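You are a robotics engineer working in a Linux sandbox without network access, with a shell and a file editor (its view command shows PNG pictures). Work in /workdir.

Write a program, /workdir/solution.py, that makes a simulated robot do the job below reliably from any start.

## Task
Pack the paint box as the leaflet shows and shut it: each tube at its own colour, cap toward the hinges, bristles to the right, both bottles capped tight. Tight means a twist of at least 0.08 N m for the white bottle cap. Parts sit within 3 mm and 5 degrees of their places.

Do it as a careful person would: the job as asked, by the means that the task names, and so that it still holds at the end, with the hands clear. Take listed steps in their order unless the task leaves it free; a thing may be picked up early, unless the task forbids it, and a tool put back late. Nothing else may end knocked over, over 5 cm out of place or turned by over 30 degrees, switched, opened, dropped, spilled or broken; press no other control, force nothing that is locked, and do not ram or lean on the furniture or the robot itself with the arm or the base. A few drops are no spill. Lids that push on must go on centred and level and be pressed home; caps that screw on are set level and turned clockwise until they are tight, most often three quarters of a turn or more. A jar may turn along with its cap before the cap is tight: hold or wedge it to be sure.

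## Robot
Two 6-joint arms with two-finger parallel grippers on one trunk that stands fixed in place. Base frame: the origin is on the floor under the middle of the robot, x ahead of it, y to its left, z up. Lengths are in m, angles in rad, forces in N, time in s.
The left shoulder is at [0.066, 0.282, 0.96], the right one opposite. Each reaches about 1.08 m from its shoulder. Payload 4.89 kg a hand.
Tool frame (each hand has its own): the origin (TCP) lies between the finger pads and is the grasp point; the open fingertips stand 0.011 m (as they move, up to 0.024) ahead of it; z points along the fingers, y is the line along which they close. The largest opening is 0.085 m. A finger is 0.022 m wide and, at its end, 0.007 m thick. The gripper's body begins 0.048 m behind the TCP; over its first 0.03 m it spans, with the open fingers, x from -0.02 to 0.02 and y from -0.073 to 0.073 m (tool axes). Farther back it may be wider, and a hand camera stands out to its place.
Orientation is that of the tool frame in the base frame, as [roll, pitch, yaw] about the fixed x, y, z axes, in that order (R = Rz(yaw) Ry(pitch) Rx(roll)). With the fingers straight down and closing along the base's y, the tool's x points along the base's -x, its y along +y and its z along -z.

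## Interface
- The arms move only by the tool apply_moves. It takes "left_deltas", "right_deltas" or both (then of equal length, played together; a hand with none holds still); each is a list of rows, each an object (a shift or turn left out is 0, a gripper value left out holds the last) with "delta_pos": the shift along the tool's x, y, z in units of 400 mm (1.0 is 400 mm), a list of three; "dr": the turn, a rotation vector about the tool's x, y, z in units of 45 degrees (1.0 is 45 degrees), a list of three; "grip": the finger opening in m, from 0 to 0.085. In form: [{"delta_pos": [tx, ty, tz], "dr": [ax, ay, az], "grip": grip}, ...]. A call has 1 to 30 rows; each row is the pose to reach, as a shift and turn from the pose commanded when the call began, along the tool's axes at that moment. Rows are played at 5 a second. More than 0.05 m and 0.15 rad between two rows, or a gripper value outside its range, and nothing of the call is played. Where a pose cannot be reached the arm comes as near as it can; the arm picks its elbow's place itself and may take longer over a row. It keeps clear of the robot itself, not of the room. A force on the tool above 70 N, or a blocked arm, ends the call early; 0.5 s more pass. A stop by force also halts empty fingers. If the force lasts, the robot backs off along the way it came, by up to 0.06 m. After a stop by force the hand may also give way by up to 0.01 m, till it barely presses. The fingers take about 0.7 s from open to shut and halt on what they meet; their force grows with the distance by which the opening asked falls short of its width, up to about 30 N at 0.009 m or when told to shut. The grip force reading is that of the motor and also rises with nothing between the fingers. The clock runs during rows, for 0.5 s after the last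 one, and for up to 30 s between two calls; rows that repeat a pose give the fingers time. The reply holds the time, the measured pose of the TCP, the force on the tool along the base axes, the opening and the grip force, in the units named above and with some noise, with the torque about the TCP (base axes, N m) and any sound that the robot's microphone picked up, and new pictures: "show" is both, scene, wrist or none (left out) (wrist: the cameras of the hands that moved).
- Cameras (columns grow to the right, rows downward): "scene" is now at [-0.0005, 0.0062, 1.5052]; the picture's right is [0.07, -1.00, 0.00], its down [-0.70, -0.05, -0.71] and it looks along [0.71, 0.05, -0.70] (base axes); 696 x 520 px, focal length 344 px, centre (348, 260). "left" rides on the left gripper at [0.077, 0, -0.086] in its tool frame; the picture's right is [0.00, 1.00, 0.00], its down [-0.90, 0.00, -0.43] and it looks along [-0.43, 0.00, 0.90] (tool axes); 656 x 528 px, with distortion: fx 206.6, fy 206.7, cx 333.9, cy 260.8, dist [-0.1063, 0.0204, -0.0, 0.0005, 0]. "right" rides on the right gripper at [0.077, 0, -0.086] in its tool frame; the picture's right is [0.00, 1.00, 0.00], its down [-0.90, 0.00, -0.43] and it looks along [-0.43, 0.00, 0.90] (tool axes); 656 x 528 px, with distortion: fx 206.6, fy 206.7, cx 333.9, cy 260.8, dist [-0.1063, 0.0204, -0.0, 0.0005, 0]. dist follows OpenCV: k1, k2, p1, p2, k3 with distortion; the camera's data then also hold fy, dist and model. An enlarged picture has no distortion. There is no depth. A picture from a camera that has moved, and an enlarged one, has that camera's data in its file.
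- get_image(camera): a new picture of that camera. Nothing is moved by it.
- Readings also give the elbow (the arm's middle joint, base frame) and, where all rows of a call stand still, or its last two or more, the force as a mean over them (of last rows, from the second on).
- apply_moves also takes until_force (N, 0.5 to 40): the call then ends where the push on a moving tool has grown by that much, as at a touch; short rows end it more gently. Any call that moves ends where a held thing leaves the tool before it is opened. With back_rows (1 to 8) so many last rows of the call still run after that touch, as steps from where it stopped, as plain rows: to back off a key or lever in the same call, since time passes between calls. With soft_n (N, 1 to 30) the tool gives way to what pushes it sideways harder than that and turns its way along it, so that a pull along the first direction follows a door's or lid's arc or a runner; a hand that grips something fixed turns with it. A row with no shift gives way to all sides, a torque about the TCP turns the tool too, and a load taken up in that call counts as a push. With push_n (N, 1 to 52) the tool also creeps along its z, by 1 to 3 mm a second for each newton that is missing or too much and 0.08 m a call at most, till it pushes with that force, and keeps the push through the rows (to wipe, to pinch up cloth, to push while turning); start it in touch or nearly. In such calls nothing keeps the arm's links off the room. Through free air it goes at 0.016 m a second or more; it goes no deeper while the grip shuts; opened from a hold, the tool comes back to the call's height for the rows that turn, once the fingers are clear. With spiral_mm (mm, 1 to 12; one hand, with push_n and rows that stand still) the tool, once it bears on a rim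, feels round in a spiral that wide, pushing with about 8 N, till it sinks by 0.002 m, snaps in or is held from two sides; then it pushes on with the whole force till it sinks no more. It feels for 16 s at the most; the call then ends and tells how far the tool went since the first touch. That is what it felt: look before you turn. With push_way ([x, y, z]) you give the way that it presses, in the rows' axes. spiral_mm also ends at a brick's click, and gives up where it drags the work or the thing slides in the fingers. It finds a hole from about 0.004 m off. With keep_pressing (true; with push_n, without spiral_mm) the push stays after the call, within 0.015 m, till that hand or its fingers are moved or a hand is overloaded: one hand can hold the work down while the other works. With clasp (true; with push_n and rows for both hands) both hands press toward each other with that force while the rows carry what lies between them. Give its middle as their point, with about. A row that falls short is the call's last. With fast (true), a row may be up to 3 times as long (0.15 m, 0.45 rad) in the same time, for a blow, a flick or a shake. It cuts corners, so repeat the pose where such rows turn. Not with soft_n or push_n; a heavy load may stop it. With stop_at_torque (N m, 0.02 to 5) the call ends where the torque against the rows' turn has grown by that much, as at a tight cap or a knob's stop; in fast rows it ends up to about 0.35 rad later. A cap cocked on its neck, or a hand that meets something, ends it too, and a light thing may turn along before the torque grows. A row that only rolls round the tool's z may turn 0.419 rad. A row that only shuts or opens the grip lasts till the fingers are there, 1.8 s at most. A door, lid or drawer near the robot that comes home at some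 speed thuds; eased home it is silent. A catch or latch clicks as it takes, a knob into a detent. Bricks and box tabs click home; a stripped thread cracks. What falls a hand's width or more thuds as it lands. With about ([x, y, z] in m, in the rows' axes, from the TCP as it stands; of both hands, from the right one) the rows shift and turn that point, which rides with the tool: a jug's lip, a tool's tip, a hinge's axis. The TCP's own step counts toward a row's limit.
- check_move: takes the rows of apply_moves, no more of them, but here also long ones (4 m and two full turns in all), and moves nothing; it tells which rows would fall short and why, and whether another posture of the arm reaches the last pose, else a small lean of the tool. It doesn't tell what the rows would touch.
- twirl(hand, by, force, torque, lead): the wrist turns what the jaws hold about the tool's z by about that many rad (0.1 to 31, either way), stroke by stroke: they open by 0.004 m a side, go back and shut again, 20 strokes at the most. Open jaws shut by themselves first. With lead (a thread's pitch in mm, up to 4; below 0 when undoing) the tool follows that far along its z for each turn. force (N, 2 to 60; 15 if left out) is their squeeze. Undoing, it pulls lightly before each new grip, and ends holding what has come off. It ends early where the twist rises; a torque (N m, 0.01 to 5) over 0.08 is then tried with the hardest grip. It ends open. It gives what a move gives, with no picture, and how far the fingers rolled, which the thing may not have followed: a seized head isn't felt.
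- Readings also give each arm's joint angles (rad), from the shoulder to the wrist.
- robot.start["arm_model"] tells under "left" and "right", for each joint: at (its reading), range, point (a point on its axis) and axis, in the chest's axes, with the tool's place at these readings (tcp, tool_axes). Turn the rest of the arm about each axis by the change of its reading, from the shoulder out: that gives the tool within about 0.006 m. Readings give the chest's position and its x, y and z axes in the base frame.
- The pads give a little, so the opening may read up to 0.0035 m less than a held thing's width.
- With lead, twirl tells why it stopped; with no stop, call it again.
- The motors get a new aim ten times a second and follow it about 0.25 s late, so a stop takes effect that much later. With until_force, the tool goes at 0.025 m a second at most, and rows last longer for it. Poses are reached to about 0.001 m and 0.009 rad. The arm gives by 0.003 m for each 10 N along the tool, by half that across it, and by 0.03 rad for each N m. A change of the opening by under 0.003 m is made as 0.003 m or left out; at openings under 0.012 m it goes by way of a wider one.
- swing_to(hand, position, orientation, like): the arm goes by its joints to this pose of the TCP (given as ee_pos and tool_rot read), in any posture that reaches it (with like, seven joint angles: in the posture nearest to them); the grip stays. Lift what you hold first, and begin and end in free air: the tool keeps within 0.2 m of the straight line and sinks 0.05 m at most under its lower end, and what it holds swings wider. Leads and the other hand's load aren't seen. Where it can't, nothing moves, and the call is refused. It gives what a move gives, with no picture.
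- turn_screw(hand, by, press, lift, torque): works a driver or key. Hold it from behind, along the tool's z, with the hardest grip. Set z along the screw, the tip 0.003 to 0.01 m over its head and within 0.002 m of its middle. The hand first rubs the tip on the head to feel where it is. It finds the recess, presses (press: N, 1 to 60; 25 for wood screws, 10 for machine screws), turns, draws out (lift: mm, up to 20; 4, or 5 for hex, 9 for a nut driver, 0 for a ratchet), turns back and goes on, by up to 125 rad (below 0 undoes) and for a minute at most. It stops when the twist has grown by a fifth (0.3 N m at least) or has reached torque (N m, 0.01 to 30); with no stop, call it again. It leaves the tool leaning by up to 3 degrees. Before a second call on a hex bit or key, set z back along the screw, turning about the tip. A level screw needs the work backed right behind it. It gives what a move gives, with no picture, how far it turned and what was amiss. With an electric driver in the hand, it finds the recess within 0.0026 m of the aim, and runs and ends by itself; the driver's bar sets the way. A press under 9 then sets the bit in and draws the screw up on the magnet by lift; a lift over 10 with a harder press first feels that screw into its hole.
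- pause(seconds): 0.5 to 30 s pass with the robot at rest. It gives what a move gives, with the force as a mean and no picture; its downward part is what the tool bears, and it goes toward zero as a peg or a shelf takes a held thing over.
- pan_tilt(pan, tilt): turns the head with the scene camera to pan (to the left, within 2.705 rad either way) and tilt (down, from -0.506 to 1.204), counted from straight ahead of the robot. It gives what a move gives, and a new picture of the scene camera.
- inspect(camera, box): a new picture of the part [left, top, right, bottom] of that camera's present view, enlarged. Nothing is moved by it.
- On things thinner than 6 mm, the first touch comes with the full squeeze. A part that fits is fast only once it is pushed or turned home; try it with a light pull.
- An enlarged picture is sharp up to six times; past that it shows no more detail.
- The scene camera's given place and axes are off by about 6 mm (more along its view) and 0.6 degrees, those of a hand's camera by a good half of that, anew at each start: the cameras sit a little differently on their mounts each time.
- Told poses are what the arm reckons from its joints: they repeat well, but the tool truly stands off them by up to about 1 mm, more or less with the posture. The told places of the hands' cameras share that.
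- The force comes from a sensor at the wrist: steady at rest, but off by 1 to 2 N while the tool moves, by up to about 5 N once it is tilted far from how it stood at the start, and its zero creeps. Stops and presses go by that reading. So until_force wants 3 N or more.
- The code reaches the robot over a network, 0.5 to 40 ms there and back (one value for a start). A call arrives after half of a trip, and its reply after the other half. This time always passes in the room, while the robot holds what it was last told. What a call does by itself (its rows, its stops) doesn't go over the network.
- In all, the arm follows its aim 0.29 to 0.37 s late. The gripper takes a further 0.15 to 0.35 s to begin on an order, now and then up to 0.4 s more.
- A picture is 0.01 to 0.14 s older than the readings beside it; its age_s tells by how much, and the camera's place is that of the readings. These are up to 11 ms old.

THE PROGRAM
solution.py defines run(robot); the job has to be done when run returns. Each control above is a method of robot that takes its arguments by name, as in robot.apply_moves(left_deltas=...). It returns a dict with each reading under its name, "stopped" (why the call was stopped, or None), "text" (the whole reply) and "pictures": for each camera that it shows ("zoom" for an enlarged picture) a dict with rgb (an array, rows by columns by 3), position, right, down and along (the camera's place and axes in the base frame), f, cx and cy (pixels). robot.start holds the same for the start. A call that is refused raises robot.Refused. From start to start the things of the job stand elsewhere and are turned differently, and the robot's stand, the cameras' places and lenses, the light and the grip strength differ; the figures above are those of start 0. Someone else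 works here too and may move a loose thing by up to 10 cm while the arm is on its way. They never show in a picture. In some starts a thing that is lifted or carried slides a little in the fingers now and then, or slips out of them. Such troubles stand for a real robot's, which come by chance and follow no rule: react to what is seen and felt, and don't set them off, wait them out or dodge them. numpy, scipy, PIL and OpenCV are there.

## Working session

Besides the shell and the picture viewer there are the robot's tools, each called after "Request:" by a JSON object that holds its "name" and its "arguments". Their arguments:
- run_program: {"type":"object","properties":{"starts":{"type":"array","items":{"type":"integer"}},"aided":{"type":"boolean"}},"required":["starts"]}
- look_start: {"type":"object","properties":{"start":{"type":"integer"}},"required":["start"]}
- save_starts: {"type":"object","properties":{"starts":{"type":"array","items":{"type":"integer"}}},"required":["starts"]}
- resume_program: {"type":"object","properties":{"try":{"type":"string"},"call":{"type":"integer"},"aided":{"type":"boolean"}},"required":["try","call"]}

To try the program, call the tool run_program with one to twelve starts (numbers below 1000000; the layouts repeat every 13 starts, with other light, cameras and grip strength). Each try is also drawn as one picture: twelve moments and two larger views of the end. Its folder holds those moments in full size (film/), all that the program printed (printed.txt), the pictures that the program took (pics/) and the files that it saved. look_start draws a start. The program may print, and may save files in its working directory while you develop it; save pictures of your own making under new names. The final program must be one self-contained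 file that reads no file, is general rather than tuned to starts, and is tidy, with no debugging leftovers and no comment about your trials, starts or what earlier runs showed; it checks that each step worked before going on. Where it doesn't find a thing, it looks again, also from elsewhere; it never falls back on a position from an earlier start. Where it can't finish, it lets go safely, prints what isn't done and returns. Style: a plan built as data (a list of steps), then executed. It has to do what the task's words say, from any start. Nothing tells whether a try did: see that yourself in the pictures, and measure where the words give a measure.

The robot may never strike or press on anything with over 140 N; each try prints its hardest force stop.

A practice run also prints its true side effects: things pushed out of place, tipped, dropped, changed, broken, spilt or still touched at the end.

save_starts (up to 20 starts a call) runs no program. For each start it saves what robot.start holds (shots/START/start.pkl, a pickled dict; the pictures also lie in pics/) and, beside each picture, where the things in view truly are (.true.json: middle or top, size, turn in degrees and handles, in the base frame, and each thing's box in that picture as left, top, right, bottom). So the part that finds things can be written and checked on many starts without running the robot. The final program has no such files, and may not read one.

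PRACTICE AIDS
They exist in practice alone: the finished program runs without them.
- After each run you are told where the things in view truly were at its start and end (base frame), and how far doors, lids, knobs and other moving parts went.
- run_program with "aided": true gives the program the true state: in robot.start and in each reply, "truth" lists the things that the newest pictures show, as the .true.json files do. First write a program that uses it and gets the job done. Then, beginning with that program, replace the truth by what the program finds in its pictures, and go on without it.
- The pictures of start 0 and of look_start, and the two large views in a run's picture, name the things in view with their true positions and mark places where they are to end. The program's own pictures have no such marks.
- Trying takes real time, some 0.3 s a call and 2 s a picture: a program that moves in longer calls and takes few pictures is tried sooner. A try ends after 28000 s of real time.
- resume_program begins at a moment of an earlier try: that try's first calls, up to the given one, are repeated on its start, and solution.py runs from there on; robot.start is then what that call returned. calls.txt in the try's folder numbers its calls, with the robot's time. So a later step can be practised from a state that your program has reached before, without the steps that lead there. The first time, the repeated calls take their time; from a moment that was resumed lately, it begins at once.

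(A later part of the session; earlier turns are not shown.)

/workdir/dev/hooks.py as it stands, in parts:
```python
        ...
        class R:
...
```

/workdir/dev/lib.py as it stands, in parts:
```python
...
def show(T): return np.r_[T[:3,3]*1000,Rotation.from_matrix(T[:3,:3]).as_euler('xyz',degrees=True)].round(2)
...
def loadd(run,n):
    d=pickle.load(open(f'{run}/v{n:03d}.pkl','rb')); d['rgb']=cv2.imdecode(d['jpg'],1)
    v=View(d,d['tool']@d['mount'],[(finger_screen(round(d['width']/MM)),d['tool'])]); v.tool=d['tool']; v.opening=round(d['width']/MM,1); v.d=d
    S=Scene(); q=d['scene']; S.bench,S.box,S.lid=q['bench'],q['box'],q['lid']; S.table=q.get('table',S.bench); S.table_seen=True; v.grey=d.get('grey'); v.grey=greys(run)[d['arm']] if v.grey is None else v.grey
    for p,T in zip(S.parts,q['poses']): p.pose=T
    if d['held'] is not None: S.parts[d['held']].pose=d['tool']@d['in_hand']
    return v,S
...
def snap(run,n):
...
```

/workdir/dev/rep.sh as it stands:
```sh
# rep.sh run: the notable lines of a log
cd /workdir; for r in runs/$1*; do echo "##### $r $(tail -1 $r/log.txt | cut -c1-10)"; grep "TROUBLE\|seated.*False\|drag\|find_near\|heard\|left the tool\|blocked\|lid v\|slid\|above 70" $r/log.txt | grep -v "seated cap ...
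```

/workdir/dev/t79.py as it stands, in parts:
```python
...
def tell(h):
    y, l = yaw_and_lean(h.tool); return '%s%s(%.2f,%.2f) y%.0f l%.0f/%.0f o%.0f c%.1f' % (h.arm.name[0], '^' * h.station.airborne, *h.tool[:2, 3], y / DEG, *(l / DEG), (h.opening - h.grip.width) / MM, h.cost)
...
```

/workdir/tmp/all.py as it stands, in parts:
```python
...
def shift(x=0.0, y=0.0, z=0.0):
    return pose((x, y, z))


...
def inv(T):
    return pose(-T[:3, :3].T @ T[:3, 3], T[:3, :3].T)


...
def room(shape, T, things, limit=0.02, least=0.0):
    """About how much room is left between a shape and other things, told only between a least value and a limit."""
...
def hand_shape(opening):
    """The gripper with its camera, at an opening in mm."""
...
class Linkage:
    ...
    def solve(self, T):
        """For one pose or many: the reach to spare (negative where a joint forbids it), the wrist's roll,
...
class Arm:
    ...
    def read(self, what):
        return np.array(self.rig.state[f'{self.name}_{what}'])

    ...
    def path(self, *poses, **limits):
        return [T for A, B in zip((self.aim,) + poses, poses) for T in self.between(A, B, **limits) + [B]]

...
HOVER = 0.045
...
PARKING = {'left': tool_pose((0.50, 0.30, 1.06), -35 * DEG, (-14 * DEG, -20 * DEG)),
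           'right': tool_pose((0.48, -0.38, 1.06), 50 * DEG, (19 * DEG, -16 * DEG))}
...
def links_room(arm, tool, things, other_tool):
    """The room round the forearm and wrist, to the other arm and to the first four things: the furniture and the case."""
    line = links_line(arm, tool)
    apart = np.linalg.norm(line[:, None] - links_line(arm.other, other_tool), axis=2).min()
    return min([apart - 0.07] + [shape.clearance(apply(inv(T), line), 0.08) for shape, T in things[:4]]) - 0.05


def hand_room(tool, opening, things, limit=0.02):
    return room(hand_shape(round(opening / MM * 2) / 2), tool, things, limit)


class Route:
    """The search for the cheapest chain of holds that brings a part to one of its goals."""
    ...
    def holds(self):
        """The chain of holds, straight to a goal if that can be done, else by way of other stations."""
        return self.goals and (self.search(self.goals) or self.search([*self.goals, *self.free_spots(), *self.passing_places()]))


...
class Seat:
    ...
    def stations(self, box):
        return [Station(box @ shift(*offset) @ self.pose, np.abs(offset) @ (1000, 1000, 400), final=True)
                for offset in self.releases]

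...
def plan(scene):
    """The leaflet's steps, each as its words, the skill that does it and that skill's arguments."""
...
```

Request:
{"name": "run_program", "arguments": {"starts": [60,63,64,61,53,59,67,68], "aided": true}}

```text
start 60: the program ran to its end; ended at 1289 s after 762 calls; force stops 0; side effects: none; picture: runs/038_start60/film.png
truly, at the start (base frame, m): walnut paint box middle [0.848, 0.098, 0.771], turned 93.0 degrees; small white paint tube middle [0.899, 0.448, 0.758], turned -86.0 degrees; small yellow paint tube middle [0.758, 0.39, 0.758], turned -86.0 degrees; small ochre paint tube middle [0.896, 0.326, 0.758], turned -91.0 degrees; small orange paint tube middle [0.76, 0.512, 0.758], turned -96.0 degrees; small crimson paint tube middle [0.898, 0.387, 0.758], turned -96.0 degrees; small violet paint tube middle [0.756, 0.329, 0.758], turned -96.0 degrees; small blue paint tube middle [0.759, 0.451, 0.758], turned -91.0 degrees; small umber paint tube middle [0.9, 0.509, 0.758], turned -91.0 degrees; tube keeper bar middle [0.683, 0.116, 0.759], turned -91.0 degrees; box divider middle [0.901, -0.285, 0.767], turned -91.0 degrees; box dipper middle [0.895, -0.23, 0.767], turned -27.0 degrees; square medium bottle middle [1.03, -0.096, 0.756], turned -65.0 degrees; square medium bottle middle [0.908, -0.168, 0.777], turned 158.0 degrees; short black brush middle [0.694, -0.19, 0.768], turned -91.0 degrees; short black brush middle [0.734, -0.191, 0.768], turned -91.0 degrees
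truly, at the end (base frame, m): walnut paint box middle [0.832, 0.113, 0.771], turned -91.0 degrees; small white paint tube middle [0.881, 0.237, 0.764], turned -91.0 degrees; small yellow paint tube middle [0.879, 0.203, 0.764], turned -89.0 degrees; small ochre paint tube middle [0.88, 0.166, 0.764], turned -90.0 degrees; small orange paint tube middle [0.879, 0.13, 0.764], turned -90.0 degrees; small crimson paint tube middle [0.878, 0.093, 0.764], turned -92.0 degrees; small violet paint tube middle [0.879, 0.058, 0.764], turned -91.0 degrees; small blue paint tube middle [0.877, 0.022, 0.764], turned -91.0 degrees; small umber paint tube middle [0.881, -0.013, 0.764], turned -91.0 degrees; tube keeper bar middle [0.845, 0.113, 0.781], turned -91.0 degrees; short black brush middle [0.753, 0.186, 0.782], turned -91.0 degrees; short black brush middle [0.805, 0.186, 0.782], turned -91.0 degrees; short black brush middle [0.779, 0.187, 0.783], turned -91.0 degrees
the fingers met something on their way to the keeper bar
the fingers did not close on the keeper bar
the keeper bar is not where it was
the keeper bar did not go in
the keeper bar did not go in

start 63: the program ran to its end; ended at 977 s after 615 calls; force stops 0; side effects: none; picture: runs/038_start63/film.png
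truly, at the start (base frame, m): walnut paint box middle [0.871, 0.023, 0.771], turned 87.0 degrees; small white paint tube middle [0.9, 0.361, 0.758], turned -86.0 degrees; small yellow paint tube middle [0.759, 0.302, 0.758], turned -86.0 degrees; small ochre paint tube middle [0.898, 0.239, 0.758], turned -91.0 degrees; small orange paint tube middle [0.761, 0.424, 0.758], turned -96.0 degrees; small crimson paint tube middle [0.899, 0.299, 0.758], turned -96.0 degrees; small violet paint tube middle [0.758, 0.241, 0.758], turned -96.0 degrees; small blue paint tube middle [0.76, 0.363, 0.758], turned -91.0 degrees; small umber paint tube middle [0.901, 0.422, 0.758], turned -91.0 degrees; tube keeper bar middle [0.686, 0.027, 0.759], turned -91.0 degrees; box divider middle [0.907, -0.372, 0.767], turned -91.0 degrees; box dipper middle [0.937, -0.317, 0.767], turned -96.0 degrees; square medium bottle middle [0.91, -0.2, 0.777], turned -76.0 degrees; square medium bottle middle [0.934, -0.252, 0.777], turned -91.0 degrees; short black brush middle [0.699, -0.278, 0.768], turned -91.0 degrees; short black brush middle [0.739, -0.279, 0.768], turned -91.0 degrees
truly, at the end (base frame, m): walnut paint box middle [0.838, 0.026, 0.771], turned -91.0 degrees; small white paint tube middle [0.885, 0.15, 0.764], turned -91.0 degrees; small yellow paint tube middle [0.884, 0.115, 0.764], turned -90.0 degrees; small ochre paint tube middle [0.885, 0.079, 0.764], turned -91.0 degrees; small orange paint tube middle [0.884, 0.043, 0.764], turned -90.0 degrees; small crimson paint tube middle [0.884, 0.008, 0.764], turned -90.0 degrees; small violet paint tube middle [0.883, -0.029, 0.764], turned -91.0 degrees; small blue paint tube middle [0.883, -0.066, 0.764],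 turned -91.0 degrees; small umber paint tube middle [0.881, -0.1, 0.764], turned -91.0 degrees; tube keeper bar middle [0.85, 0.026, 0.781], turned 89.0 degrees; short black brush middle [0.81, 0.099, 0.782], turned -91.0 degrees; short black brush middle [0.785, 0.1, 0.782], turned -91.0 degrees; short black brush middle [0.758, 0.101, 0.783], turned -91.0 degrees

start 64: the program ran to its end; ended at 972 s after 631 calls; force stops 0; side effects: none; picture: runs/038_start64/film.png
truly, at the start (base frame, m): walnut paint box middle [0.868, -0.007, 0.771], turned 91.0 degrees; small white paint tube middle [0.889, 0.352, 0.758], turned -85.0 degrees; small yellow paint tube middle [0.75, 0.29, 0.758], turned -85.0 degrees; small ochre paint tube middle [0.89, 0.23, 0.758], turned -90.0 degrees; small orange paint tube middle [0.749, 0.412, 0.758], turned -95.0 degrees; small crimson paint tube middle [0.89, 0.291, 0.758], turned -95.0 degrees; small violet paint tube middle [0.75, 0.229, 0.758], turned -95.0 degrees; small blue paint tube middle [0.749, 0.351, 0.758], turned -90.0 degrees; small umber paint tube middle [0.889, 0.413, 0.758], turned -90.0 degrees; tube keeper bar middle [0.649, -0.002, 0.756], turned 74.0 degrees; box divider middle [0.911, -0.38, 0.767], turned -90.0 degrees; box dipper middle [0.621, -0.328, 0.755], turned 67.0 degrees; square medium bottle middle [0.935, -0.2, 0.777], turned -90.0 degrees; square medium bottle middle [0.949, -0.303, 0.777], turned 52.0 degrees; short black brush middle [0.701, -0.291, 0.768], turned -90.0 degrees; short black brush middle [0.741, -0.291, 0.768], turned -90.0 degrees
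truly, at the end (base frame, m): walnut paint box middle [0.833, 0.013, 0.771], turned -91.0 degrees; small white paint tube middle [0.88, 0.137, 0.764], turned -92.0 degrees; small yellow paint tube middle [0.88, 0.103, 0.764], turned -91.0 degrees; small ochre paint tube middle [0.879, 0.067, 0.764], turned -91.0 degrees; small orange paint tube middle [0.879, 0.031, 0.764], turned -91.0 degrees; small crimson paint tube middle [0.878, -0.005, 0.764], turned -91.0 degrees; small violet paint tube middle [0.878, -0.042, 0.764], turned -91.0 degrees; small blue paint tube middle [0.878, -0.077, 0.764], turned -91.0 degrees; small umber paint tube middle [0.877, -0.113, 0.764], turned -91.0 degrees; tube keeper bar middle [0.846, 0.012, 0.781], turned -91.0 degrees; box dipper middle [0.778, -0.026, 0.773], turned 126.0 degrees; short black brush middle [0.805, 0.086, 0.782], turned -91.0 degrees; short black brush middle [0.754, 0.087, 0.782], turned -90.0 degrees; short black brush middle [0.78, 0.087, 0.782], turned -90.0 degrees

start 61: the program ran to its end; ended at 824 s after 532 calls; force stops 0; side effects: none; picture: runs/038_start61/film.png
truly, at the start (base frame, m): walnut paint box middle [0.834, 0.009, 0.771], turned -91.0 degrees; small white paint tube middle [0.902, 0.344, 0.758], turned -86.0 degrees; small yellow paint tube middle [0.761, 0.286, 0.758], turned -86.0 degrees; small ochre paint tube middle [0.899, 0.222, 0.758], turned -91.0 degrees; small orange paint tube middle [0.763, 0.408, 0.758], turned -96.0 degrees; small crimson paint tube middle [0.901, 0.283, 0.758], turned -96.0 degrees; small violet paint tube middle [0.759, 0.225, 0.758], turned -96.0 degrees; small blue paint tube middle [0.762, 0.347, 0.758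], turned -91.0 degrees; small umber paint tube middle [0.903, 0.405, 0.758], turned -91.0 degrees; tube keeper bar middle [0.66, -0.029, 0.757], turned -102.0 degrees; box divider middle [0.906, -0.388, 0.767], turned -91.0 degrees; box dipper middle [0.807, -0.439, 0.76], turned 24.0 degrees; square medium bottle middle [0.935, -0.208, 0.777], turned -91.0 degrees; square medium bottle middle [0.974, -0.279, 0.777], turned -34.0 degrees; short black brush middle [0.698, -0.293, 0.768], turned -91.0 degrees; short black brush middle [0.738, -0.294, 0.768], turned -91.0 degrees
truly, at the end (base frame, m): walnut paint box middle [0.834, 0.009, 0.771], turned -91.0 degrees; small white paint tube middle [0.883, 0.133, 0.764], turned -91.0 degrees; small yellow paint tube middle [0.882, 0.098, 0.764], turned -91.0 degrees; small ochre paint tube middle [0.882, 0.063, 0.764], turned -90.0 degrees; small orange paint tube middle [0.881, 0.027, 0.764], turned -90.0 degrees; small crimson paint tube middle [0.88, -0.011, 0.764], turned -91.0 degrees; small violet paint tube middle [0.88, -0.046, 0.764], turned -92.0 degrees; small blue paint tube middle [0.878, -0.082, 0.764], turned -91.0 degrees; small umber paint tube middle [0.878, -0.117, 0.764], turned -91.0 degrees; tube keeper bar middle [0.847, 0.008, 0.781], turned 89.0 degrees; box divider middle [0.78, 0.0, 0.773], turned -91.0 degrees; box dipper middle [0.779, -0.03, 0.773], turned 26.0 degrees; square medium bottle middle [0.777, -0.119, 0.783], turned -90.0 degrees; square medium bottle middle [0.778, -0.073, 0.783], turned 90.0 degrees; short black brush middle [0.807, 0.082, 0.782], turned -91.0 degrees; short black brush middle [0.755, 0.084, 0.782], turned -91.0 degrees

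start 53: the program ran to its end; ended at 512 s after 288 calls; force stops 0; side effects: paints umber is still touched; picture: runs/038_start53/film.png
truly, at the start (base frame, m): walnut paint box middle [0.822, 0.012, 0.771], turned -91.0 degrees; small white paint tube middle [0.891, 0.347, 0.758], turned -86.0 degrees; small yellow paint tube middle [0.75, 0.29, 0.758], turned -86.0 degrees; small ochre paint tube middle [0.888, 0.225, 0.758], turned -91.0 degrees; small orange paint tube middle [0.753, 0.412, 0.758], turned -96.0 degrees; small crimson paint tube middle [0.89, 0.286, 0.758], turned -96.0 degrees; small violet paint tube middle [0.748, 0.229, 0.758], turned -96.0 degrees; small blue paint tube middle [0.751, 0.351, 0.758], turned -91.0 degrees; small umber paint tube middle [0.909, 0.46, 0.746], turned 105.0 degrees; tube keeper bar middle [0.663, 0.101, 0.759], turned -93.0 degrees; box divider middle [0.893, -0.385, 0.767], turned -91.0 degrees; box dipper middle [0.936, -0.472, 0.755], turned 53.0 degrees; square medium bottle middle [0.902, -0.219, 0.777], turned -121.0 degrees; square medium bottle middle [0.91, -0.324, 0.777], turned -166.0 degrees; short black brush middle [0.685, -0.29, 0.768], turned -91.0 degrees; short black brush middle [0.725, -0.291, 0.768], turned -91.0 degrees
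truly, at the end (base frame, m): walnut paint box middle [0.822, 0.012, 0.771], turned -91.0 degrees; small white paint tube middle [0.872, 0.136, 0.764], turned -91.0 degrees; small yellow paint tube middle [0.871, 0.1, 0.764], turned -91.0 degrees; small ochre paint tube middle [0.869, 0.064, 0.764], turned -91.0 degrees; small orange paint tube middle [0.869, 0.03, 0.764], turned -91.0 degrees; small crimson paint tube middle [0.868, -0.007, 0.764], turned -91.0 degrees; small violet paint tube middle [0.867, -0.043, 0.764], turned -91.0 degrees; small blue paint tube middle [0.866, -0.079, 0.764], turned -91.0 degrees; small umber paint tube middle [0.63, 0.301, 0.79], turned 180.0 degrees; tube keeper bar middle [0.663, 0.101, 0.759], turned -93.0 degrees; box divider middle [0.893, -0.385, 0.767], turned -91.0 degrees; box dipper middle [0.936, -0.472, 0.755], turned 53.0 degrees; square medium bottle middle [0.902, -0.219, 0.777], turned -121.0 degrees; square medium bottle middle [0.91, -0.324, 0.777], turned -166.0 degrees; short black brush middle [0.685, -0.29, 0.768], turned -91.0 degrees; short black brush middle [0.725, -0.291, 0.768], turned -91.0 degrees
there is no way to move the umber tube
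no clear way for the right arm
no clear way for the right arm
no clear way for the right arm
no clear way for the right arm
no clear way for the right arm
no clear way for the right arm
no clear way for the right arm
no clear way for the right arm
no clear way for the right arm
no clear way for the right arm
no clear way for the right arm
no clear way for the right arm
no clear way for the right arm
no clear way for the right arm
no clear way for the right arm
no clear way for the right arm
no clear way for the right arm
no clear way for the right arm
Stopped, as the umber tube is not in its place. Not done: lay the umber tube in its slot; lay the keeper bar over the tubes; slide the divider in; stand the dipper in its socket; stand a bottle in its socket; stand a bottle in its socket; screw a cap on tight; screw a cap on tight; lay a brush in the racks; lay a brush in the racks; lay a brush in the racks; shut the lid
Could not stand back, as the right hand is not empty.

start 59: the program ran to its end; ended at 886 s after 574 calls; force stops 0; side effects: none; picture: runs/038_start59/film.png
truly, at the start (base frame, m): walnut paint box middle [0.834, 0.073, 0.771], turned -91.0 degrees; small white paint tube middle [0.898, 0.41, 0.758], turned -86.0 degrees; small yellow paint tube middle [0.757, 0.35, 0.758], turned -86.0 degrees; small ochre paint tube middle [0.896, 0.287, 0.758], turned -91.0 degrees; small orange paint tube middle [0.758, 0.472, 0.758], turned -96.0 degrees; small crimson paint tube middle [0.897, 0.348, 0.758], turned -96.0 degrees; small violet paint tube middle [0.756, 0.289, 0.758], turned -96.0 degrees; small blue paint tube middle [0.758, 0.411, 0.758], turned -91.0 degrees; small umber paint tube middle [0.898, 0.47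, 0.758], turned -91.0 degrees; tube keeper bar middle [0.645, 0.195, 0.746], turned 93.0 degrees; box divider middle [0.91, -0.323, 0.767], turned -91.0 degrees; box dipper middle [0.967, -0.248, 0.767], turned -90.0 degrees; square medium bottle middle [0.937, -0.143, 0.777], turned -91.0 degrees; square medium bottle middle [0.912, -0.229, 0.777], turned -121.0 degrees; short black brush middle [0.701, -0.231, 0.768], turned -91.0 degrees; short black brush middle [0.741, -0.231, 0.768], turned -91.0 degrees
truly, at the end (base frame, m): walnut paint box middle [0.833, 0.074, 0.771], turned -90.0 degrees; small white paint tube middle [0.88, 0.198, 0.764], turned -92.0 degrees; small yellow paint tube middle [0.88, 0.163, 0.764], turned -90.0 degrees; small orange paint tube middle [0.879, 0.092, 0.764], turned -90.0 degrees; small crimson paint tube middle [0.879, 0.056, 0.764], turned -91.0 degrees; small violet paint tube middle [0.879, 0.02, 0.764], turned -90.0 degrees; small blue paint tube middle [0.879, -0.016, 0.764], turned -90.0 degrees; small umber paint tube middle [0.877, -0.052, 0.764], turned -91.0 degrees; tube keeper bar middle [0.846, 0.075, 0.781], turned -90.0 degrees; box divider middle [0.78, 0.065, 0.773], turned -90.0 degrees; box dipper middle [0.779, 0.035, 0.773], turned -29.0 degrees; square medium bottle middle [0.778, -0.054, 0.783], turned 1.0 degrees; square medium bottle middle [0.779, -0.008, 0.783], turned 1.0 degrees; short black brush middle [0.806, 0.148, 0.782], turned -90.0 degrees; short black brush middle [0.754, 0.148, 0.782], turned -90.0 degrees; short black brush middle [0.78, 0.148, 0.782], turned -90.0 degrees
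the keeper bar did not go in

start 67: the program ran to its end; ended at 835 s after 555 calls; force stops 0; side effects: none; picture: runs/038_start67/film.png
truly, at the start (base frame, m): walnut paint box middle [0.825, 0.01, 0.771], turned -90.0 degrees; small white paint tube middle [0.886, 0.347, 0.758], turned -85.0 degrees; small yellow paint tube middle [0.746, 0.286, 0.758], turned -85.0 degrees; small ochre paint tube middle [0.886, 0.225, 0.758], turned -90.0 degrees; small orange paint tube middle [0.746, 0.408, 0.758], turned -95.0 degrees; small crimson paint tube middle [0.886, 0.286, 0.758], turned -95.0 degrees; small violet paint tube middle [0.746, 0.225, 0.758], turned -95.0 degrees; small blue paint tube middle [0.746, 0.347, 0.758], turned -90.0 degrees; small umber paint tube middle [0.886, 0.408, 0.758], turned -90.0 degrees; tube keeper bar middle [0.677, 0.01, 0.759], turned -90.0 degrees; box divider middle [0.905, -0.385, 0.767], turned -90.0 degrees; box dipper middle [0.817, -0.415, 0.767], turned 92.0 degrees; square medium bottle middle [0.914, -0.187, 0.777], turned -156.0 degrees; square medium bottle middle [1.005, -0.312, 0.765], turned 5.0 degrees; short black brush middle [0.695, -0.295, 0.768], turned -90.0 degrees; short black brush middle [0.735, -0.295, 0.768], turned -90.0 degrees
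truly, at the end (base frame, m): walnut paint box middle [0.825, 0.009, 0.771], turned -90.0 degrees; small white paint tube middle [0.871, 0.136, 0.764], turned -90.0 degrees; small yellow paint tube middle [0.871, 0.099, 0.764], turned -91.0 degrees; small ochre paint tube middle [0.871, 0.064, 0.764], turned -90.0 degrees; small orange paint tube middle [0.871, 0.026, 0.764], turned -91.0 degrees; small crimson paint tube middle [0.871, -0.009, 0.764], turned -90.0 degrees; small violet paint tube middle [0.871, -0.045, 0.764], turned -90.0 degrees; small blue paint tube middle [0.872, -0.081, 0.764], turned -90.0 degrees; small umber paint tube middle [0.871, -0.116, 0.764], turned -90.0 degrees; tube keeper bar middle [0.838, 0.009, 0.781], turned -90.0 degrees; box divider middle [0.772, -0.001, 0.773], turned -90.0 degrees; box dipper middle [0.771, -0.03, 0.773], turned 151.0 degrees; short black brush middle [0.745, 0.084, 0.783], turned -90.0 degrees; short black brush middle [0.77, 0.082, 0.782], turned -90.0 degrees; short black brush middle [0.797, 0.082, 0.782], turned -90.0 degrees; white bottle cap middle [0.771, -0.074, 0.804], turned -162.0 degrees
the right arm was stopped: stopped in row 11 (right hand): the held thing left the tool; the commanded pose is now the measured one
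solution.py:2215: UserWarning: Gimbal lock detected. Setting third angle to zero since it is not possible to uniquely determine all angles.
  if after: after(self, r, memo, *a, **k)

start 68: the program ran to its end; ended at 878 s after 576 calls; force stops 0; side effects: none; picture: runs/038_start68/film.png
truly, at the start (base frame, m): walnut paint box middle [0.813, 0.015, 0.771], turned -88.0 degrees; small white paint tube middle [0.864, 0.354, 0.758], turned -83.0 degrees; small yellow paint tube middle [0.726, 0.289, 0.758], turned -83.0 degrees; small ochre paint tube middle [0.867, 0.232, 0.758], turned -88.0 degrees; small orange paint tube middle [0.722, 0.41, 0.758], turned -93.0 degrees; small crimson paint tube middle [0.865, 0.292, 0.758], turned -93.0 degrees; small violet paint tube middle [0.727, 0.228, 0.758], turned -93.0 degrees; small blue paint tube middle [0.724, 0.35, 0.758], turned -88.0 degrees; small umber paint tube middle [0.862, 0.414, 0.758], turned -88.0 degrees; tube keeper bar middle [0.665, 0.011, 0.759], turned -88.0 degrees; box divider middle [0.904, -0.378, 0.767], turned -88.0 degrees; box dipper middle [0.612, -0.262, 0.756], turned -89.0 degrees; square medium bottle middle [0.924, -0.197, 0.777], turned -88.0 degrees; square medium bottle middle [0.967, -0.28, 0.777], turned 13.0 degrees; short black brush middle [0.692, -0.294, 0.768], turned -88.0 degrees; short black brush middle [0.732, -0.293, 0.768], turned -88.0 degrees
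truly, at the end (base frame, m): walnut paint box middle [0.813, 0.015, 0.771], turned -88.0 degrees; small white paint tube middle [0.855, 0.141, 0.764], turned -88.0 degrees; small yellow paint tube middle [0.856, 0.106, 0.764], turned -88.0 degrees; small ochre paint tube middle [0.857, 0.07, 0.764], turned -89.0 degrees; small orange paint tube middle [0.858, 0.035, 0.764], turned -89.0 degrees; small crimson paint tube middle [0.859, -0.003, 0.764], turned -89.0 degrees; small violet paint tube middle [0.861, -0.038, 0.764], turned -88.0 degrees; small blue paint tube middle [0.862, -0.074, 0.764], turned -89.0 degrees; small umber paint tube middle [0.863, -0.11, 0.764], turned -89.0 degrees; tube keeper bar middle [0.825, 0.015, 0.781], turned -88.0 degrees; box divider middle [0.76, 0.003, 0.773], turned -88.0 degrees; box dipper middle [0.759, -0.027, 0.773], turned -154.0 degrees; square medium bottle middle [0.762, -0.116, 0.783], turned -177.0 degrees; square medium bottle middle [0.761, -0.07, 0.783], turned -87.0 degrees; short black brush middle [0.782, 0.088, 0.782], turned -89.0 degrees; short black brush middle [0.756, 0.088, 0.782], turned -89.0 degrees
the divider did not go in
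there is no way to move the divider
the brush is not where it was
```

```bash
cd /workdir && awk '/step 9/{f=1} f' runs/038_start53/log.txt | grep -v "jaws\|box v\|press" | cut -c1-220 | head -40; sh dev/rep.sh 038 170 14
```

```text
  265/202 == step 9 lay the umber tube in its slot
  265/202 route umber tube 1s 
  265/202   drag None
  265/202 TROUBLE there is no way to move the umber tube [82, 87] [76, 87]
  278/209   find_near v58 umber tube [10, 10, 15, 15] [908.8 461.3 746.6   7.9   0.  105.4] err [-0.2  1.3  0.6]
  278/209 route umber tube 1s 
  278/209   drag ('left', array([910.2, 458.7, 784.6, 180. ,   0. ,  88.6]), array([-14.4,  26.3,   0. ]))
  289/213   settled v60 umber tube [88, 88, 87] [ 0.5 -0.1  0.   0.  -0.  -0.2]
  289/213     err [-0.2  1.8  0.6]
  294/215    > apply_moves stopped in row 11 (left hand): touch
  294/215   feel 8.8 [ 1.6 -0.5  8.8] [-0.1 -0.4  1.7]
  303/221   settled v62 umber tube [88, 88, 88] [ 0.8  1.3 -0.5 -0.  -0.  -0. ]
  303/221     err [-0.1  1.6  0.4]
  303/221 route umber tube 2s l(0.87,0.48) y15 l-0/0 o12 c0.0 | l(0.63,0.28) y90 l-0/-0 o6 c0.3 | r(0.63,0.28) y-90 l-0/-0 o12 c0.7 | r(0.89,-0.11) y-1 l0/-0 o3 c1.2
  311/225   settled v64 umber tube [82, 82, 81] [-0.4  0.3  0.1  0.   0.   0. ]
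  311/225     err [-0.3  1.1  0.5]
  315/227   feel -0.6 [ 0.2 -0.1 -0.6] [ 0.  -0.6  1. ]
  322/233 route umber tube 2s l(0.63,0.28) y90 l0/-0 o6 c0.3 | r(0.63,0.28) y-90 l-0/-0 o12 c0.7 | r(0.89,-0.11) y-1 l0/-0 o3 c1.2
  332/235    > apply_moves stopped in row 25 (left hand): touch
  332/235   feel 1.1 [-0.1  0.3  1.1] [ 0.9 -0.7  0.4]
  335/237 route umber tube 0s r(0.63,0.28) y-90 l-0/0 o12 c0.7 | r(0.89,-0.11) y-1 l0/-0 o3 c1.2
  348/243   settled v66 umber tube [81, 81, 79] [ 0.4 -0.2 -0.3 -0.   0.   0.3]
  348/243     err [-0.1 -0.1  0.3]
  352/246   feel -0.1 [-0.4 -0.2 -0.1] [-0.2  0.2  0.8]
  360/252 route umber tube 0s r(0.89,-0.11) y-1 l-0/-0 o3 c1.2
  360/252 TROUBLE no clear way for the right arm [81, 79] [81, 79]
  368/254 route umber tube 0s r(0.89,-0.11) y-1 l-0/-0 o3 c3.2
  368/254 TROUBLE no clear way for the right arm [81, 79] [81, 79]
  376/256 route umber tube 0s r(0.89,-0.11) y-1 l-0/-0 o3 c5.2
  376/256 TROUBLE no clear way for the right arm [81, 79] [81, 79]
  385/258 route umber tube 0s r(0.89,-0.11) y-1 l-0/-0 o3 c7.2
  385/258 TROUBLE no clear way for the right arm [81, 79] [81, 79]
  393/260 route umber tube 0s r(0.89,-0.11) y-1 l-0/-0 o3 c9.2
  393/260 TROUBLE no clear way for the right arm [81, 79] [81, 79]
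  402/262 route umber tube 0s r(0.89,-0.11) y-1 l-0/-0 o3 c11.2
  402/262 TROUBLE no clear way for the right arm [81, 79] [81, 79]
  410/264 route umber tube 0s r(0.89,-0.11) y-1 l-0/-0 o3 c13.2
  410/264 TROUBLE no clear way for the right arm [81, 79] [81, 79]
  418/266 route umber tube 0s r(0.89,-0.11) y-1 l-0/-0 o3 c15.2
  418/266 TROUBLE no clear way for the right arm [81, 79] [81, 79]
##### runs/038_start53   512/288 
   18/12   lid v6 95.96 [37, 71, 63]
  265/202   drag None
  265/202 TROUBLE there is no way to move the umber tube [82, 87] [76, 87]
  278/209   find_near v58 umber tube [10, 10, 15, 15] [908.8 461.3 746.6   7.9   0.  105.4] err [-0.2  1.3  0.6]
  278/209   drag ('left', array([910.2, 458.7, 784.6, 180. ,   0. ,  88.6]), array([-14.4,  26.3,   0. ]))
  360/252 TROUBLE no clear way for the right arm [81, 79] [81, 79]
  368/254 TROUBLE no clear way for the right arm [81, 79] [81, 79]
  376/256 TROUBLE no clear way for the right arm [81, 79] [81, 79]
  385/258 TROUBLE no clear way for the right arm [81, 79] [81, 79]
  393/260 TROUBLE no clear way for the right arm [81, 79] [81, 79]
  402/262 TROUBLE no clear way for the right arm [81, 79] [81, 79]
  410/264 TROUBLE no clear way for the right arm [81, 79] [81, 79]
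  418/266 TROUBLE no clear way for the right arm [81, 79] [81, 79]
  426/268 TROUBLE no clear way for the right arm [81, 79] [81, 79]
##### runs/038_start59   886/574 
   18/12   lid v6 95.27 [49, 72, 69]
  405/289 TROUBLE the keeper bar did not go in [70, 71] [57, 51]
  431/311 == step 11 slide the divider in
  861/562   lid v147 95.37 [70, 61, 78]
  882/572   lid v148 -0.21 [61, 78, 70]
##### runs/038_start60  1289/762 
   18/12   lid v6 95.02 [44, 76, 57]
  100/37   slid [  -1.7   64.8   -1.1   -0.1   -0.  -177.4]
  208/90   slid [ -7.1 -29.3  -1.   -0.1  -0.  -89.1]
  260/121   slid [ 0.4  8.6 -1.1  0.  -0.   0.5]
  274/132   lid v32 94.88 [40, 66, 70]
  566/356 TROUBLE the fingers met something on their way to the keeper bar [39, 37] [39, 37]
  578/366 TROUBLE the fingers did not close on the keeper bar [34, 38] [34, 38]
  588/372 TROUBLE the keeper bar is not where it was [13, 17] [13, 17]
  605/381   find_near v97 keeper bar [70, 70, 71, 71] [ 598.  -289.4  743.4   -6.3    0.4   89.2] err [-1.  -0.4 -3.6]
  677/415 TROUBLE the keeper bar did not go in [70, 66] [54, 44]
  714/443 TROUBLE the keeper bar did not go in [70, 66] [39, 38]
  738/455   find_near v116 keeper bar [23, 23, 40, 53] [855.4 405.4 758.5  -0.    0.  135. ] err [ 0.4  0.4 -0.5]
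  788/479 == step 11 slide the divider in
 1261/748   lid v195 95.33 [66, 59, 79]
##### runs/038_start61   824/532 
   17/12   lid v6 95.35 [40, 65, 60]
  349/256 == step 11 slide the divider in
  797/519   lid v146 95.38 [65, 52, 76]
  820/530   lid v147 -0.15 [52, 76, 64]
##### runs/038_start63   977/615 
   18/12   lid v6 94.97 [48, 72, 59]
  162/72   slid [ -8.4 -29.8  -1.   -0.   -0.  -87.9]
  213/105   slid [-0.   9.  -0.7 -0.   0.   0.2]
  227/116   lid v26 95.73 [49, 64, 58]
  547/361 == step 11 slide the divider in
  951/602   lid v161 95.4 [70, 55, 76]
  973/613   lid v162 -0.08 [55, 76, 68]
##### runs/038_start64   972/631 
   16/12   lid v6 94.9 [29, 66, 64]
  192/88   slid [ -8.2 -29.5  -1.4  -0.   -0.  -89.4]
  241/120   slid [ 0.9  9.4 -1.  -0.  -0.  -0.8]
  255/131   lid v28 95.89 [37, 61, 57]
  548/372 == step 11 slide the divider in
  946/618   lid v163 95.41 [63, 53, 76]
  967/629   lid v164 -0.23 [53, 76, 64]
##### runs/038_start67   835/555 
   17/12   lid v6 95.77 [48, 69, 61]
  351/264 == step 11 slide the divider in
  466/348    > apply_moves stopped in row 11 (right hand): the held thing left the tool; the commanded pose is now the measured one
  466/348 TROUBLE the right arm was stopped: stopped in row 11 (right hand): the held thing left the tool; the commanded pose is now the measured one [80, 80] [80, 80]
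  475/355   find_near v97 bottle [80, 80, 80, 80] [ 819.2 -269.8  768.  -153.7   90.     0. ] err [ 0.2 -0.8  0. ]
  808/542   lid v152 95.42 [62, 55, 76]
  830/553   lid v153 -0.2 [55, 76, 67]
##### runs/038_start68   878/576 
   17/12   lid v6 95.34 [45, 66, 60]
  332/250 == step 11 slide the divider in
  386/286 TROUBLE the divider did not go in [69, 64] [62, 63]
  407/295 TROUBLE there is no way to move the divider [69, 64] [40, 64]
  423/304   find_near v80 divider [54, 64, 69, 69] [681.5   7.6 767.    0.    0.    0.5] err [-0.5 -0.4  0. ]
  799/530 TROUBLE the brush is not where it was [4, 3] [8, 7]
  809/537   find_near v153 brush [24, 24, 24, 28] [ 771.4 -290.   767.9    0.     0.   -88.6] err [ -10.6 -377.   -14.1]
  853/564   lid v161 95.52 [65, 47, 77]
  873/574   lid v162 -0.14 [47, 77, 70]
```

```bash
cd /workdir && cat > dev/t81.py <<'E'
exec(open('dev/t79.py').read().split("if __name__")[0])
pk=snap('038_start53',9); v,S=loadd('runs/038_start53',66); pk.scene=S; R=pk.rig.right; L=pk.rig.left; p=S.tubes['umber']
L.aim=PARKING['left']; h=Route(S,pk.rig.arms,p,plan(S)[9][3].stations(S.box)).holds(); print([tell(x) for x in h])
R.aim=shift(z=HOVER)@h[0].tool; R.held=p; R.in_hand=inv(h[0].tool)@p.pose
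things=S.things(p)+[(hand_shape(85),L.aim)]; goal=shift(z=HOVER)@h[1].tool
for name,T in (('start',R.aim),('goal',goal)): print(name,show(T),R.linkage.solve(T)[:2],links_room(R,T,things,L.aim),hand_room(T,.02,things))
for way in ([],[shift(z=.1)@R.aim,shift(z=.1)@goal]):
  for T in R.path(*way,goal,step=.04,swing=.15): print(show(T),np.round(R.linkage.solve(T)[:2],3),'%.3f %.3f %.3f'%(links_room(R,T,things,L.aim),hand_room(T,.02,things),room(p.shape,T@R.in_hand,things)))
  print()
E
python dev/t81.py
```

```text
['r(0.63,0.28) y-90 l-0/0 o12 c0.7', 'r(0.89,-0.11) y-1 l0/-0 o3 c1.2']
start [630.25 275.94 815.02 180.     0.    89.97] (array(0.02), np.float64(2.3064390174885183)) 0.03 0.02
goal [ 891.3  -113.94  835.62  180.      0.    178.63] (array(0.03), np.float64(0.22500858556021003)) 0.00886196474042008 0.008153898090382528
[652.   243.45 816.73 180.    -0.    97.36] [0.03 2.13] 0.030 0.020 0.020
[673.76 210.96 818.45 180.    -0.   104.74] [0.04 1.96] 0.030 0.020 0.020
[695.51 178.47 820.17 180.    -0.   112.13] [0.05 1.79] 0.030 0.009 0.017
[717.27 145.98 821.88 180.    -0.   119.52] [0.05 1.61] 0.030 0.007 0.002
[739.02 113.49 823.6  180.    -0.   126.91] [0.06 1.44] 0.030 0.009 0.003
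[760.78  81.   825.32 180.    -0.   134.3 ] [0.06 1.26] 0.030 0.011 0.005
[782.53  48.51 827.03 180.    -0.   141.69] [0.06 1.09] 0.030 0.020 0.006
[804.28  16.02 828.75 180.    -0.   149.07] [0.06 0.91] 0.030 0.020 0.008
[826.04 -16.47 830.47 180.     0.   156.46] [0.05 0.74] 0.030 0.020 0.019
[847.79 -48.96 832.18 180.     0.   163.85] [0.05 0.57] 0.030 0.020 0.020
[869.55 -81.45 833.9  180.     0.   171.24] [0.04 0.4 ] 0.030 0.020 0.020
[ 891.3  -113.94  835.62  180.      0.    178.63] [0.03 0.23] 0.009 0.008 0.010
[ 891.3  -113.94  835.62  180.      0.    178.63] [0.03 0.23] 0.009 0.008 0.010

[630.25 275.94 848.35 180.     0.    89.97] [0.02 2.31] 0.030 0.020 0.020
[630.25 275.94 881.68 180.     0.    89.97] [0.01 2.31] 0.030 0.020 0.020
[630.25 275.94 915.02 180.     0.    89.97] [0.   2.31] 0.030 0.020 0.020
[630.25 275.94 915.02 180.     0.    89.97] [0.   2.31] 0.030 0.020 0.020
[652.   243.45 916.73 180.    -0.    97.36] [0.01 2.13] 0.030 0.020 0.020
[673.76 210.96 918.45 180.    -0.   104.74] [0.02 1.96] 0.030 0.020 0.020
[695.51 178.47 920.17 180.    -0.   112.13] [0.03 1.79] 0.030 0.020 0.020
[717.27 145.98 921.88 180.    -0.   119.52] [0.03 1.61] 0.030 0.020 0.020
[739.02 113.49 923.6  180.    -0.   126.91] [0.04 1.44] 0.030 0.020 0.020
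[760.78  81.   925.32 180.    -0.   134.3 ] [0.04 1.26] 0.030 0.020 0.020
[782.53  48.51 927.03 180.    -0.   141.69] [0.04 1.09] 0.030 0.020 0.020
[804.28  16.02 928.75 180.    -0.   149.07] [0.04 0.91] 0.030 0.020 0.020
[826.04 -16.47 930.47 180.     0.   156.46] [0.03 0.74] 0.030 0.020 0.020
[847.79 -48.96 932.18 180.     0.   163.85] [0.03 0.57] 0.030 0.020 0.020
[869.55 -81.45 933.9  180.     0.   171.24] [0.02 0.4 ] 0.030 0.020 0.020
[ 891.3  -113.94  935.62  180.      0.    178.63] [0.01 0.23] 0.030 0.020 0.020
[ 891.3  -113.94  935.62  180.      0.    178.63] [0.01 0.23] 0.030 0.020 0.020
[ 891.3  -113.94  902.28  180.      0.    178.63] [0.02 0.23] 0.030 -0.003 0.020
[ 891.3  -113.94  868.95  180.      0.    178.63] [0.03 0.23] 0.018 -0.003 0.020
[ 891.3  -113.94  835.62  180.      0.    178.63] [0.03 0.23] 0.009 0.008 0.010
[ 891.3  -113.94  835.62  180.      0.    178.63] [0.03 0.23] 0.009 0.008 0.010
```

```bash
cd /workdir && awk '/step 10/{f=1} /step 11/{f=0} f' runs/038_start60/log.txt | grep -v "box v" | cut -c1-190; echo; awk '/step 10/{f=1} /step 11/{f=0} f' runs/038_start59/log.txt | grep -v "box v" | cut -c1-190
```

```text
  553/347 == step 10 lay the keeper bar over the tubes
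  553/347 route keeper bar 0s l(0.63,-0.23) y90 l0/0 o12 c0.3 | l(0.85,0.08) y89 l0/0 o6 c0.8
  559/351   settled v90 keeper bar [38, 39, 37] [ -3.6  -0.6  -0.2 180.    0.8  -0. ]
  559/351     err [10.8  3.8  0.2]
  565/355    > apply_moves stopped in row 6 (left hand): touch
  565/355   feel 10.2 [ 0.1 -0.2 10.2] [-0.3 -0.2  0.8]
  566/356 TROUBLE the fingers met something on their way to the keeper bar [39, 37] [39, 37]
  567/357 route keeper bar 0s l(0.63,-0.23) y89 l-10/0 o12 c0.4 | l(0.85,0.08) y89 l-10/0 o6 c0.9
  570/361   settled v92 keeper bar [37, 34, 38] [ -1.7  -0.2  -0.  180.    0.1   0. ]
  570/361     err [11.1  5.4  0.2]
  574/363   feel 0.3 [-0.2 -0.5  0.3] [ 0.  -0.3  0.2]
  576/364   jaws 3.0 -> 4.0 0.2 [-0.2 -0.5  0. ]
  577/365   jaws 24.0 -> 24.0 0.1 [-0.1 -0.1  0. ]
  578/366 TROUBLE the fingers did not close on the keeper bar [34, 38] [34, 38]
  580/367 route keeper bar 0s l(0.63,-0.16) y-91 l-10/0 o12 c0.4 | l(0.85,0.15) y-91 l-10/0 o6 c0.9
  588/372   settled v94 keeper bar [17, 13, 17] [-1.1 -2.3 -3.4  0.7 -0.7 -0.5]
  588/372 TROUBLE the keeper bar is not where it was [13, 17] [13, 17]
  596/375   jaws 85.0 -> 84.8 0.1 [-0.2  0.1  0. ]
  605/381   find_near v97 keeper bar [70, 70, 71, 71] [ 598.  -289.4  743.4   -6.3    0.4   89.2] err [-1.  -0.4 -3.6]
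  605/381 route keeper bar 2s l(0.60,-0.26) y-91 l-0/1 o12 c12.2 | l(0.84,0.08) y89 l-0/-7 o6 c12.0
  629/386   settled v99 keeper bar [70, 70, 66] [-0.2 -1.3  3.4  6.3 -0.4  0.3]
  629/386     err [-0.1 -0.6 -0.1]
  634/389   feel 0.5 [ 0.4 -1.1  0.5] [0.3 0.  0. ]
  636/390   jaws 4.0 -> 12.4 22.8 [0.2 0.  0.8]
  637/391 route keeper bar 0s l(0.85,0.08) y89 l0/-0 o6 c0.3
  645/395   load v101 [24, 20] [ 7.9  0.4 -3.5 -0.7  0.1  0.1] err [-5.5 -7.3  2.8]
  645/395 route keeper bar 0s l(0.85,0.09) y89 l0/-1 o6 c0.3
  647/398   load v103 [50, 48] [ 0.5  0.3 -0.4 -0.2  0.1  0.1] err [-5.5 -7.8  3.4]
  650/401   load v105 [54, 44] [ 0.3 -0.7  0.2 -0.1 -0.1  0.2] err [-4.8 -8.2  3.4]
  659/406    > apply_moves stopped in row 14 (left hand): touch
  659/406   feel 4.0 [-0.6  0.4  4. ] [ 0.  -0.4  0.9]
  661/407   press [-0.2 -0.4  3.9] [-2.3 -0.4  4.9] [0.  0.1 0. ]
  663/408   press [ 0.9 -0.1  3.6] [1.2 0.  3.3] [ 0.  -0.  -0.1]
  664/409   press [-0.1  0.8  3.5] [-2.2  2.3  6. ] [ 0.1  0.1 -0.1]
  666/410   press [ 0.  -1.3  3.8] [-0.5 -2.2  3.6] [ 0.1 -0.  -0.1]
  668/411   press [-0.7 -0.2  4. ] [-2.9 -0.3  5.5] [ 0.  0. -0.]
  671/412   press [ 0.9 -0.3  3.2] [ 2.1 -0.2  3.8] [ 0.1 -0.  -0.1]
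  673/413   press [-0.9  2.   2.9] [-3.9  4.7  5.4] [ 0.   0.1 -0.1]
  676/414   press [-0.3 -1.5  3.5] [-2.5 -1.5  5.7] [-0.   0.1 -0. ]
  677/415 TROUBLE the keeper bar did not go in [70, 66] [54, 44]
  679/417 route keeper bar 0s l(0.85,0.09) y90 l0/-1 o6 c2.3
  680/420   load v107 [20, 22] [-4.7 -0.6 -2.6  0.4 -4.6  0.5] err [-5.4 -3.1  3.6]
  680/420 route keeper bar 0s l(0.85,0.09) y90 l-4/-1 o6 c2.3
  683/423   load v109 [49, 47] [ 4.   0.6  0.5  0.6 -0.4 -0.5] err [-5.6 -6.8  3.2]
  683/423 route keeper bar 0s l(0.85,0.09) y89 l-5/0 o6 c2.3
  686/426   load v111 [47, 46] [-0.  -0.2  0.1  0.1 -0.1 -0.1] err [-5.3 -6.6  3.2]
  688/429   load v113 [39, 38] [ 1.8 -0.3 -0.2  0.  -0.1  0.8] err [-4.4 -8.6  3.7]
  697/434    > apply_moves stopped in row 13 (left hand): touch
  697/434   feel 3.7 [-0.1  0.   3.7] [-0.2 -0.7  0.6]
  699/435   press [-0.4 -0.4  3.5] [-0.9 -0.1  4.1] [ 0.1 -0.   0. ]
  701/436   press [ 0.3 -0.1  3.2] [-1.   0.   5.6] [ 0.1  0.  -0.1]
  702/437   press [0.  0.1 3. ] [-1.   0.7  4. ] [ 0.  -0.  -0.1]
  704/438   press [ 0.1 -1.6  3. ] [-1.8 -2.4  5.5] [-0.   0.  -0.1]
  706/439   press [-0.9 -0.4  3.1] [-4.2  0.2  6.1] [ 0.  0. -0.]
  709/440   press [ 0.5 -0.   2.8] [0.8 0.4 5.7] [ 0.1 -0.1 -0.1]
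  711/441   press [-0.1  1.4  2.7] [-3.7  4.8  4.7] [ 0.   0.1 -0.2]
  713/442   press [-0.3 -1.4  2.7] [-0.3 -1.6  5.5] [ 0.  -0.  -0.1]
  714/443 TROUBLE the keeper bar did not go in [70, 66] [39, 38]
  728/447    > apply_moves stopped in row 23 (left hand): touch
  728/447   feel 4.6 [ 0.  -0.3  4.6] [ 0.8 -0.5  1.4]
  729/448   jaws 18.4 -> 18.0 0.1 [-0.1 -0.1  0.2]
  738/455   find_near v116 keeper bar [23, 23, 40, 53] [855.4 405.4 758.5  -0.    0.  135. ] err [ 0.4  0.4 -0.5]
  738/455 route keeper bar 0s l(0.83,0.43) y-45 l-0/-0 o12 c0.2 | l(0.85,0.08) y89 l-0/-0 o6 c0.8
  758/459   settled v118 keeper bar [57, 69, 64] [-0.  -0.2  0.2  0.   0.  -0.1]
  758/459     err [ 0.6  0.6 -0.4]
  765/463   feel 0.2 [-0.1  0.4  0.2] [ 0.  -0.3  0.2]
  766/464   jaws 3.0 -> 12.0 26.0 [ 0.2 -0.2  0.2]
  768/465 route keeper bar 0s l(0.85,0.08) y89 l-0/-0 o6 c0.7
  773/468   load v120 [56, 55] [ 0.1  0.1 -0.3  0.2 -0.1 -0.1] err [0.1 0.1 0.2]
  776/471   load v122 [61, 53] [-0.2  0.2  0.   0.1 -0.  -0.1] err [-0.4  0.2 -0.1]
  785/476   feel -0.5 [-0.2  0.7 -0.5] [-0.2  0.3  0.6]
  787/477   jaws 18.0 -> 18.0 0.0 [-0.1 -0.3 -0.1]
  788/479 seated keeper bar True [72] [ 1.  -0.6 -2.   0.4  1.2 -0.1] err [-0.4 -2.  -2.4]

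  318/241 == step 10 lay the keeper bar over the tubes
  318/241 route keeper bar 8s r(0.64,0.23) y-87 l-0/-0 o7 c1.1 | r^(0.61,0.06) y-1 l45/-0 o6 c1.3 | l^(0.67,0.09) y-1 l-45/0 o12 c2.3 | l(0.85,0.11) y89 l0/0 o6 c1.8
  331/243   jaws 85.0 -> 85.3 0.0 [ 0.7 -1.  -0.1]
  337/247   settled v64 keeper bar [67, 67, 68] [ 0.9 -0.1 -0.5  0.   0.  -0. ]
  337/247     err [ 0.4  0.2 -0.3]
  341/249   feel 0.7 [0.2 0.5 0.7] [-0.1  0.1  1.1]
  343/250   jaws 5.0 -> 14.0 25.1 [-0.2  0.3  0.8]
  344/251 route keeper bar 1s r^(0.61,0.06) y-0 l45/-0 o6 c1.3 | l^(0.67,0.09) y-1 l-45/0 o12 c2.3 | l(0.85,0.11) y89 l0/0 o6 c1.8
  355/256   settled v66 keeper bar [71, 70, 71] [-2.7 -0.6  1.5  1.2  0.3  0.2]
  355/256     err [ 2.5 -1.2 -0.1]
  360/259   feel -0.2 [ 0.3 -0.2 -0.1] [ 1.  -0.3 -0.1]
  361/260   jaws 3.0 -> 12.0 26.8 [ 1.2 -0.5  0.2]
  363/261   jaws 20.0 -> 20.0 0.0 [1.  0.7 0.9]
  369/264   jaws 85.0 -> 85.3 0.1 [0.1 0.3 0.8]
  369/264 route keeper bar 0s l(0.85,0.11) y89 l0/-0 o6 c1.0
  373/267   load v68 [57, 59] [ 3.5  0.3 -0.8  0.5 -0.6 -0.3] err [-0.3 -1.8 -0.8]
  373/267 route keeper bar 0s l(0.85,0.11) y89 l-0/1 o3 c0.9
  375/270   load v70 [59, 58] [-0.2  0.1  0.   0.2 -0.  -0. ] err [-0.8 -1.3 -0.3]
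  378/273   load v72 [57, 51] [ 0.5  0.4 -0.1  0.1 -0.1  0. ] err [-1.  -1.8  0.4]
  386/278    > apply_moves stopped in row 10 (left hand): touch
  386/278   feel 10.0 [-0. -0. 10.] [ 0.1 -0.5  1.3]
  388/279   press [-0.   0.2  9.7] [-2.7 -1.2  4.3] [ 0.2  0.1 -0.1]
  390/280   press [1.4 0.4 9.7] [ 1.8 -0.6  5.4] [ 0.1 -0.   0. ]
  391/281   press [0.3 1.7 9.7] [-1.6  1.6  6.5] [0.2 0.1 0. ]
  393/282   press [ 0.4 -0.9  9.7] [ 0.3 -2.6  4.3] [0.1 0.  0. ]
  395/283   press [-0.3  0.5  9.7] [-4.1  0.1  5.9] [ 0.1  0.1 -0.1]
  398/284   press [2.4 0.5 9.7] [3.8 0.1 4.8] [ 0.  -0.1  0.1]
  400/285   press [0.9 0.7 7. ] [-0.5  0.6  4.5] [-0.1  0.  -0. ]
  402/287    > apply_moves stopped in row 5 (left hand): touch
  402/287   feel 6.9 [ 0.8 -0.6  6.9] [ 0.4 -0.2  0.9]
  404/288   press [ 0.6 -3.5  6.5] [  2.8 -10.    5. ] [-0.   0.  -0.1]
  405/289 TROUBLE the keeper bar did not go in [70, 71] [57, 51]
  408/291 route keeper bar 0s l(0.85,0.11) y89 l-0/1 o6 c3.2
  409/294   load v74 [36, 33] [-0.7 -0.3  0.9  0.5 -1.6  0.1] err [-0.9 -0.9 -0.8]
  411/297   load v76 [56, 54] [ 0.8  0.2 -0.2  0.2 -0.  -0.1] err [-1.2 -1.3 -0.1]
  419/302    > apply_moves stopped in row 9 (left hand): touch
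  419/302   feel 9.8 [-0.2  0.6  9.8] [ 0.5 -0.4  1.2]
  421/303   press [ 0.1 -0.3  7.2] [-2.   0.4  6.1] [-0.1  0.  -0.1]
  424/305    > apply_moves stopped in row 4 (left hand): touch
  424/305   feel 7.2 [ 0.8 -0.4  7.2] [ 0.4 -0.2  1.1]
  425/306   press [ 0.5 -0.5  5.7] [ 2.7 -2.8  3.6] [-0.2 -0.1  0.1]
  428/308   feel 0.1 [-0.3 -0.4  0.1] [ 3.2 -2.7  4.3]
  430/309   jaws 18.0 -> 17.7 0.1 [ 1.6 -0.2  2.5]
  431/311 seated keeper bar True [55] [ 0.5 -1.1 -0.3  0.  -2.2  0. ] err [-0.8 -1.4 -0.7]
```

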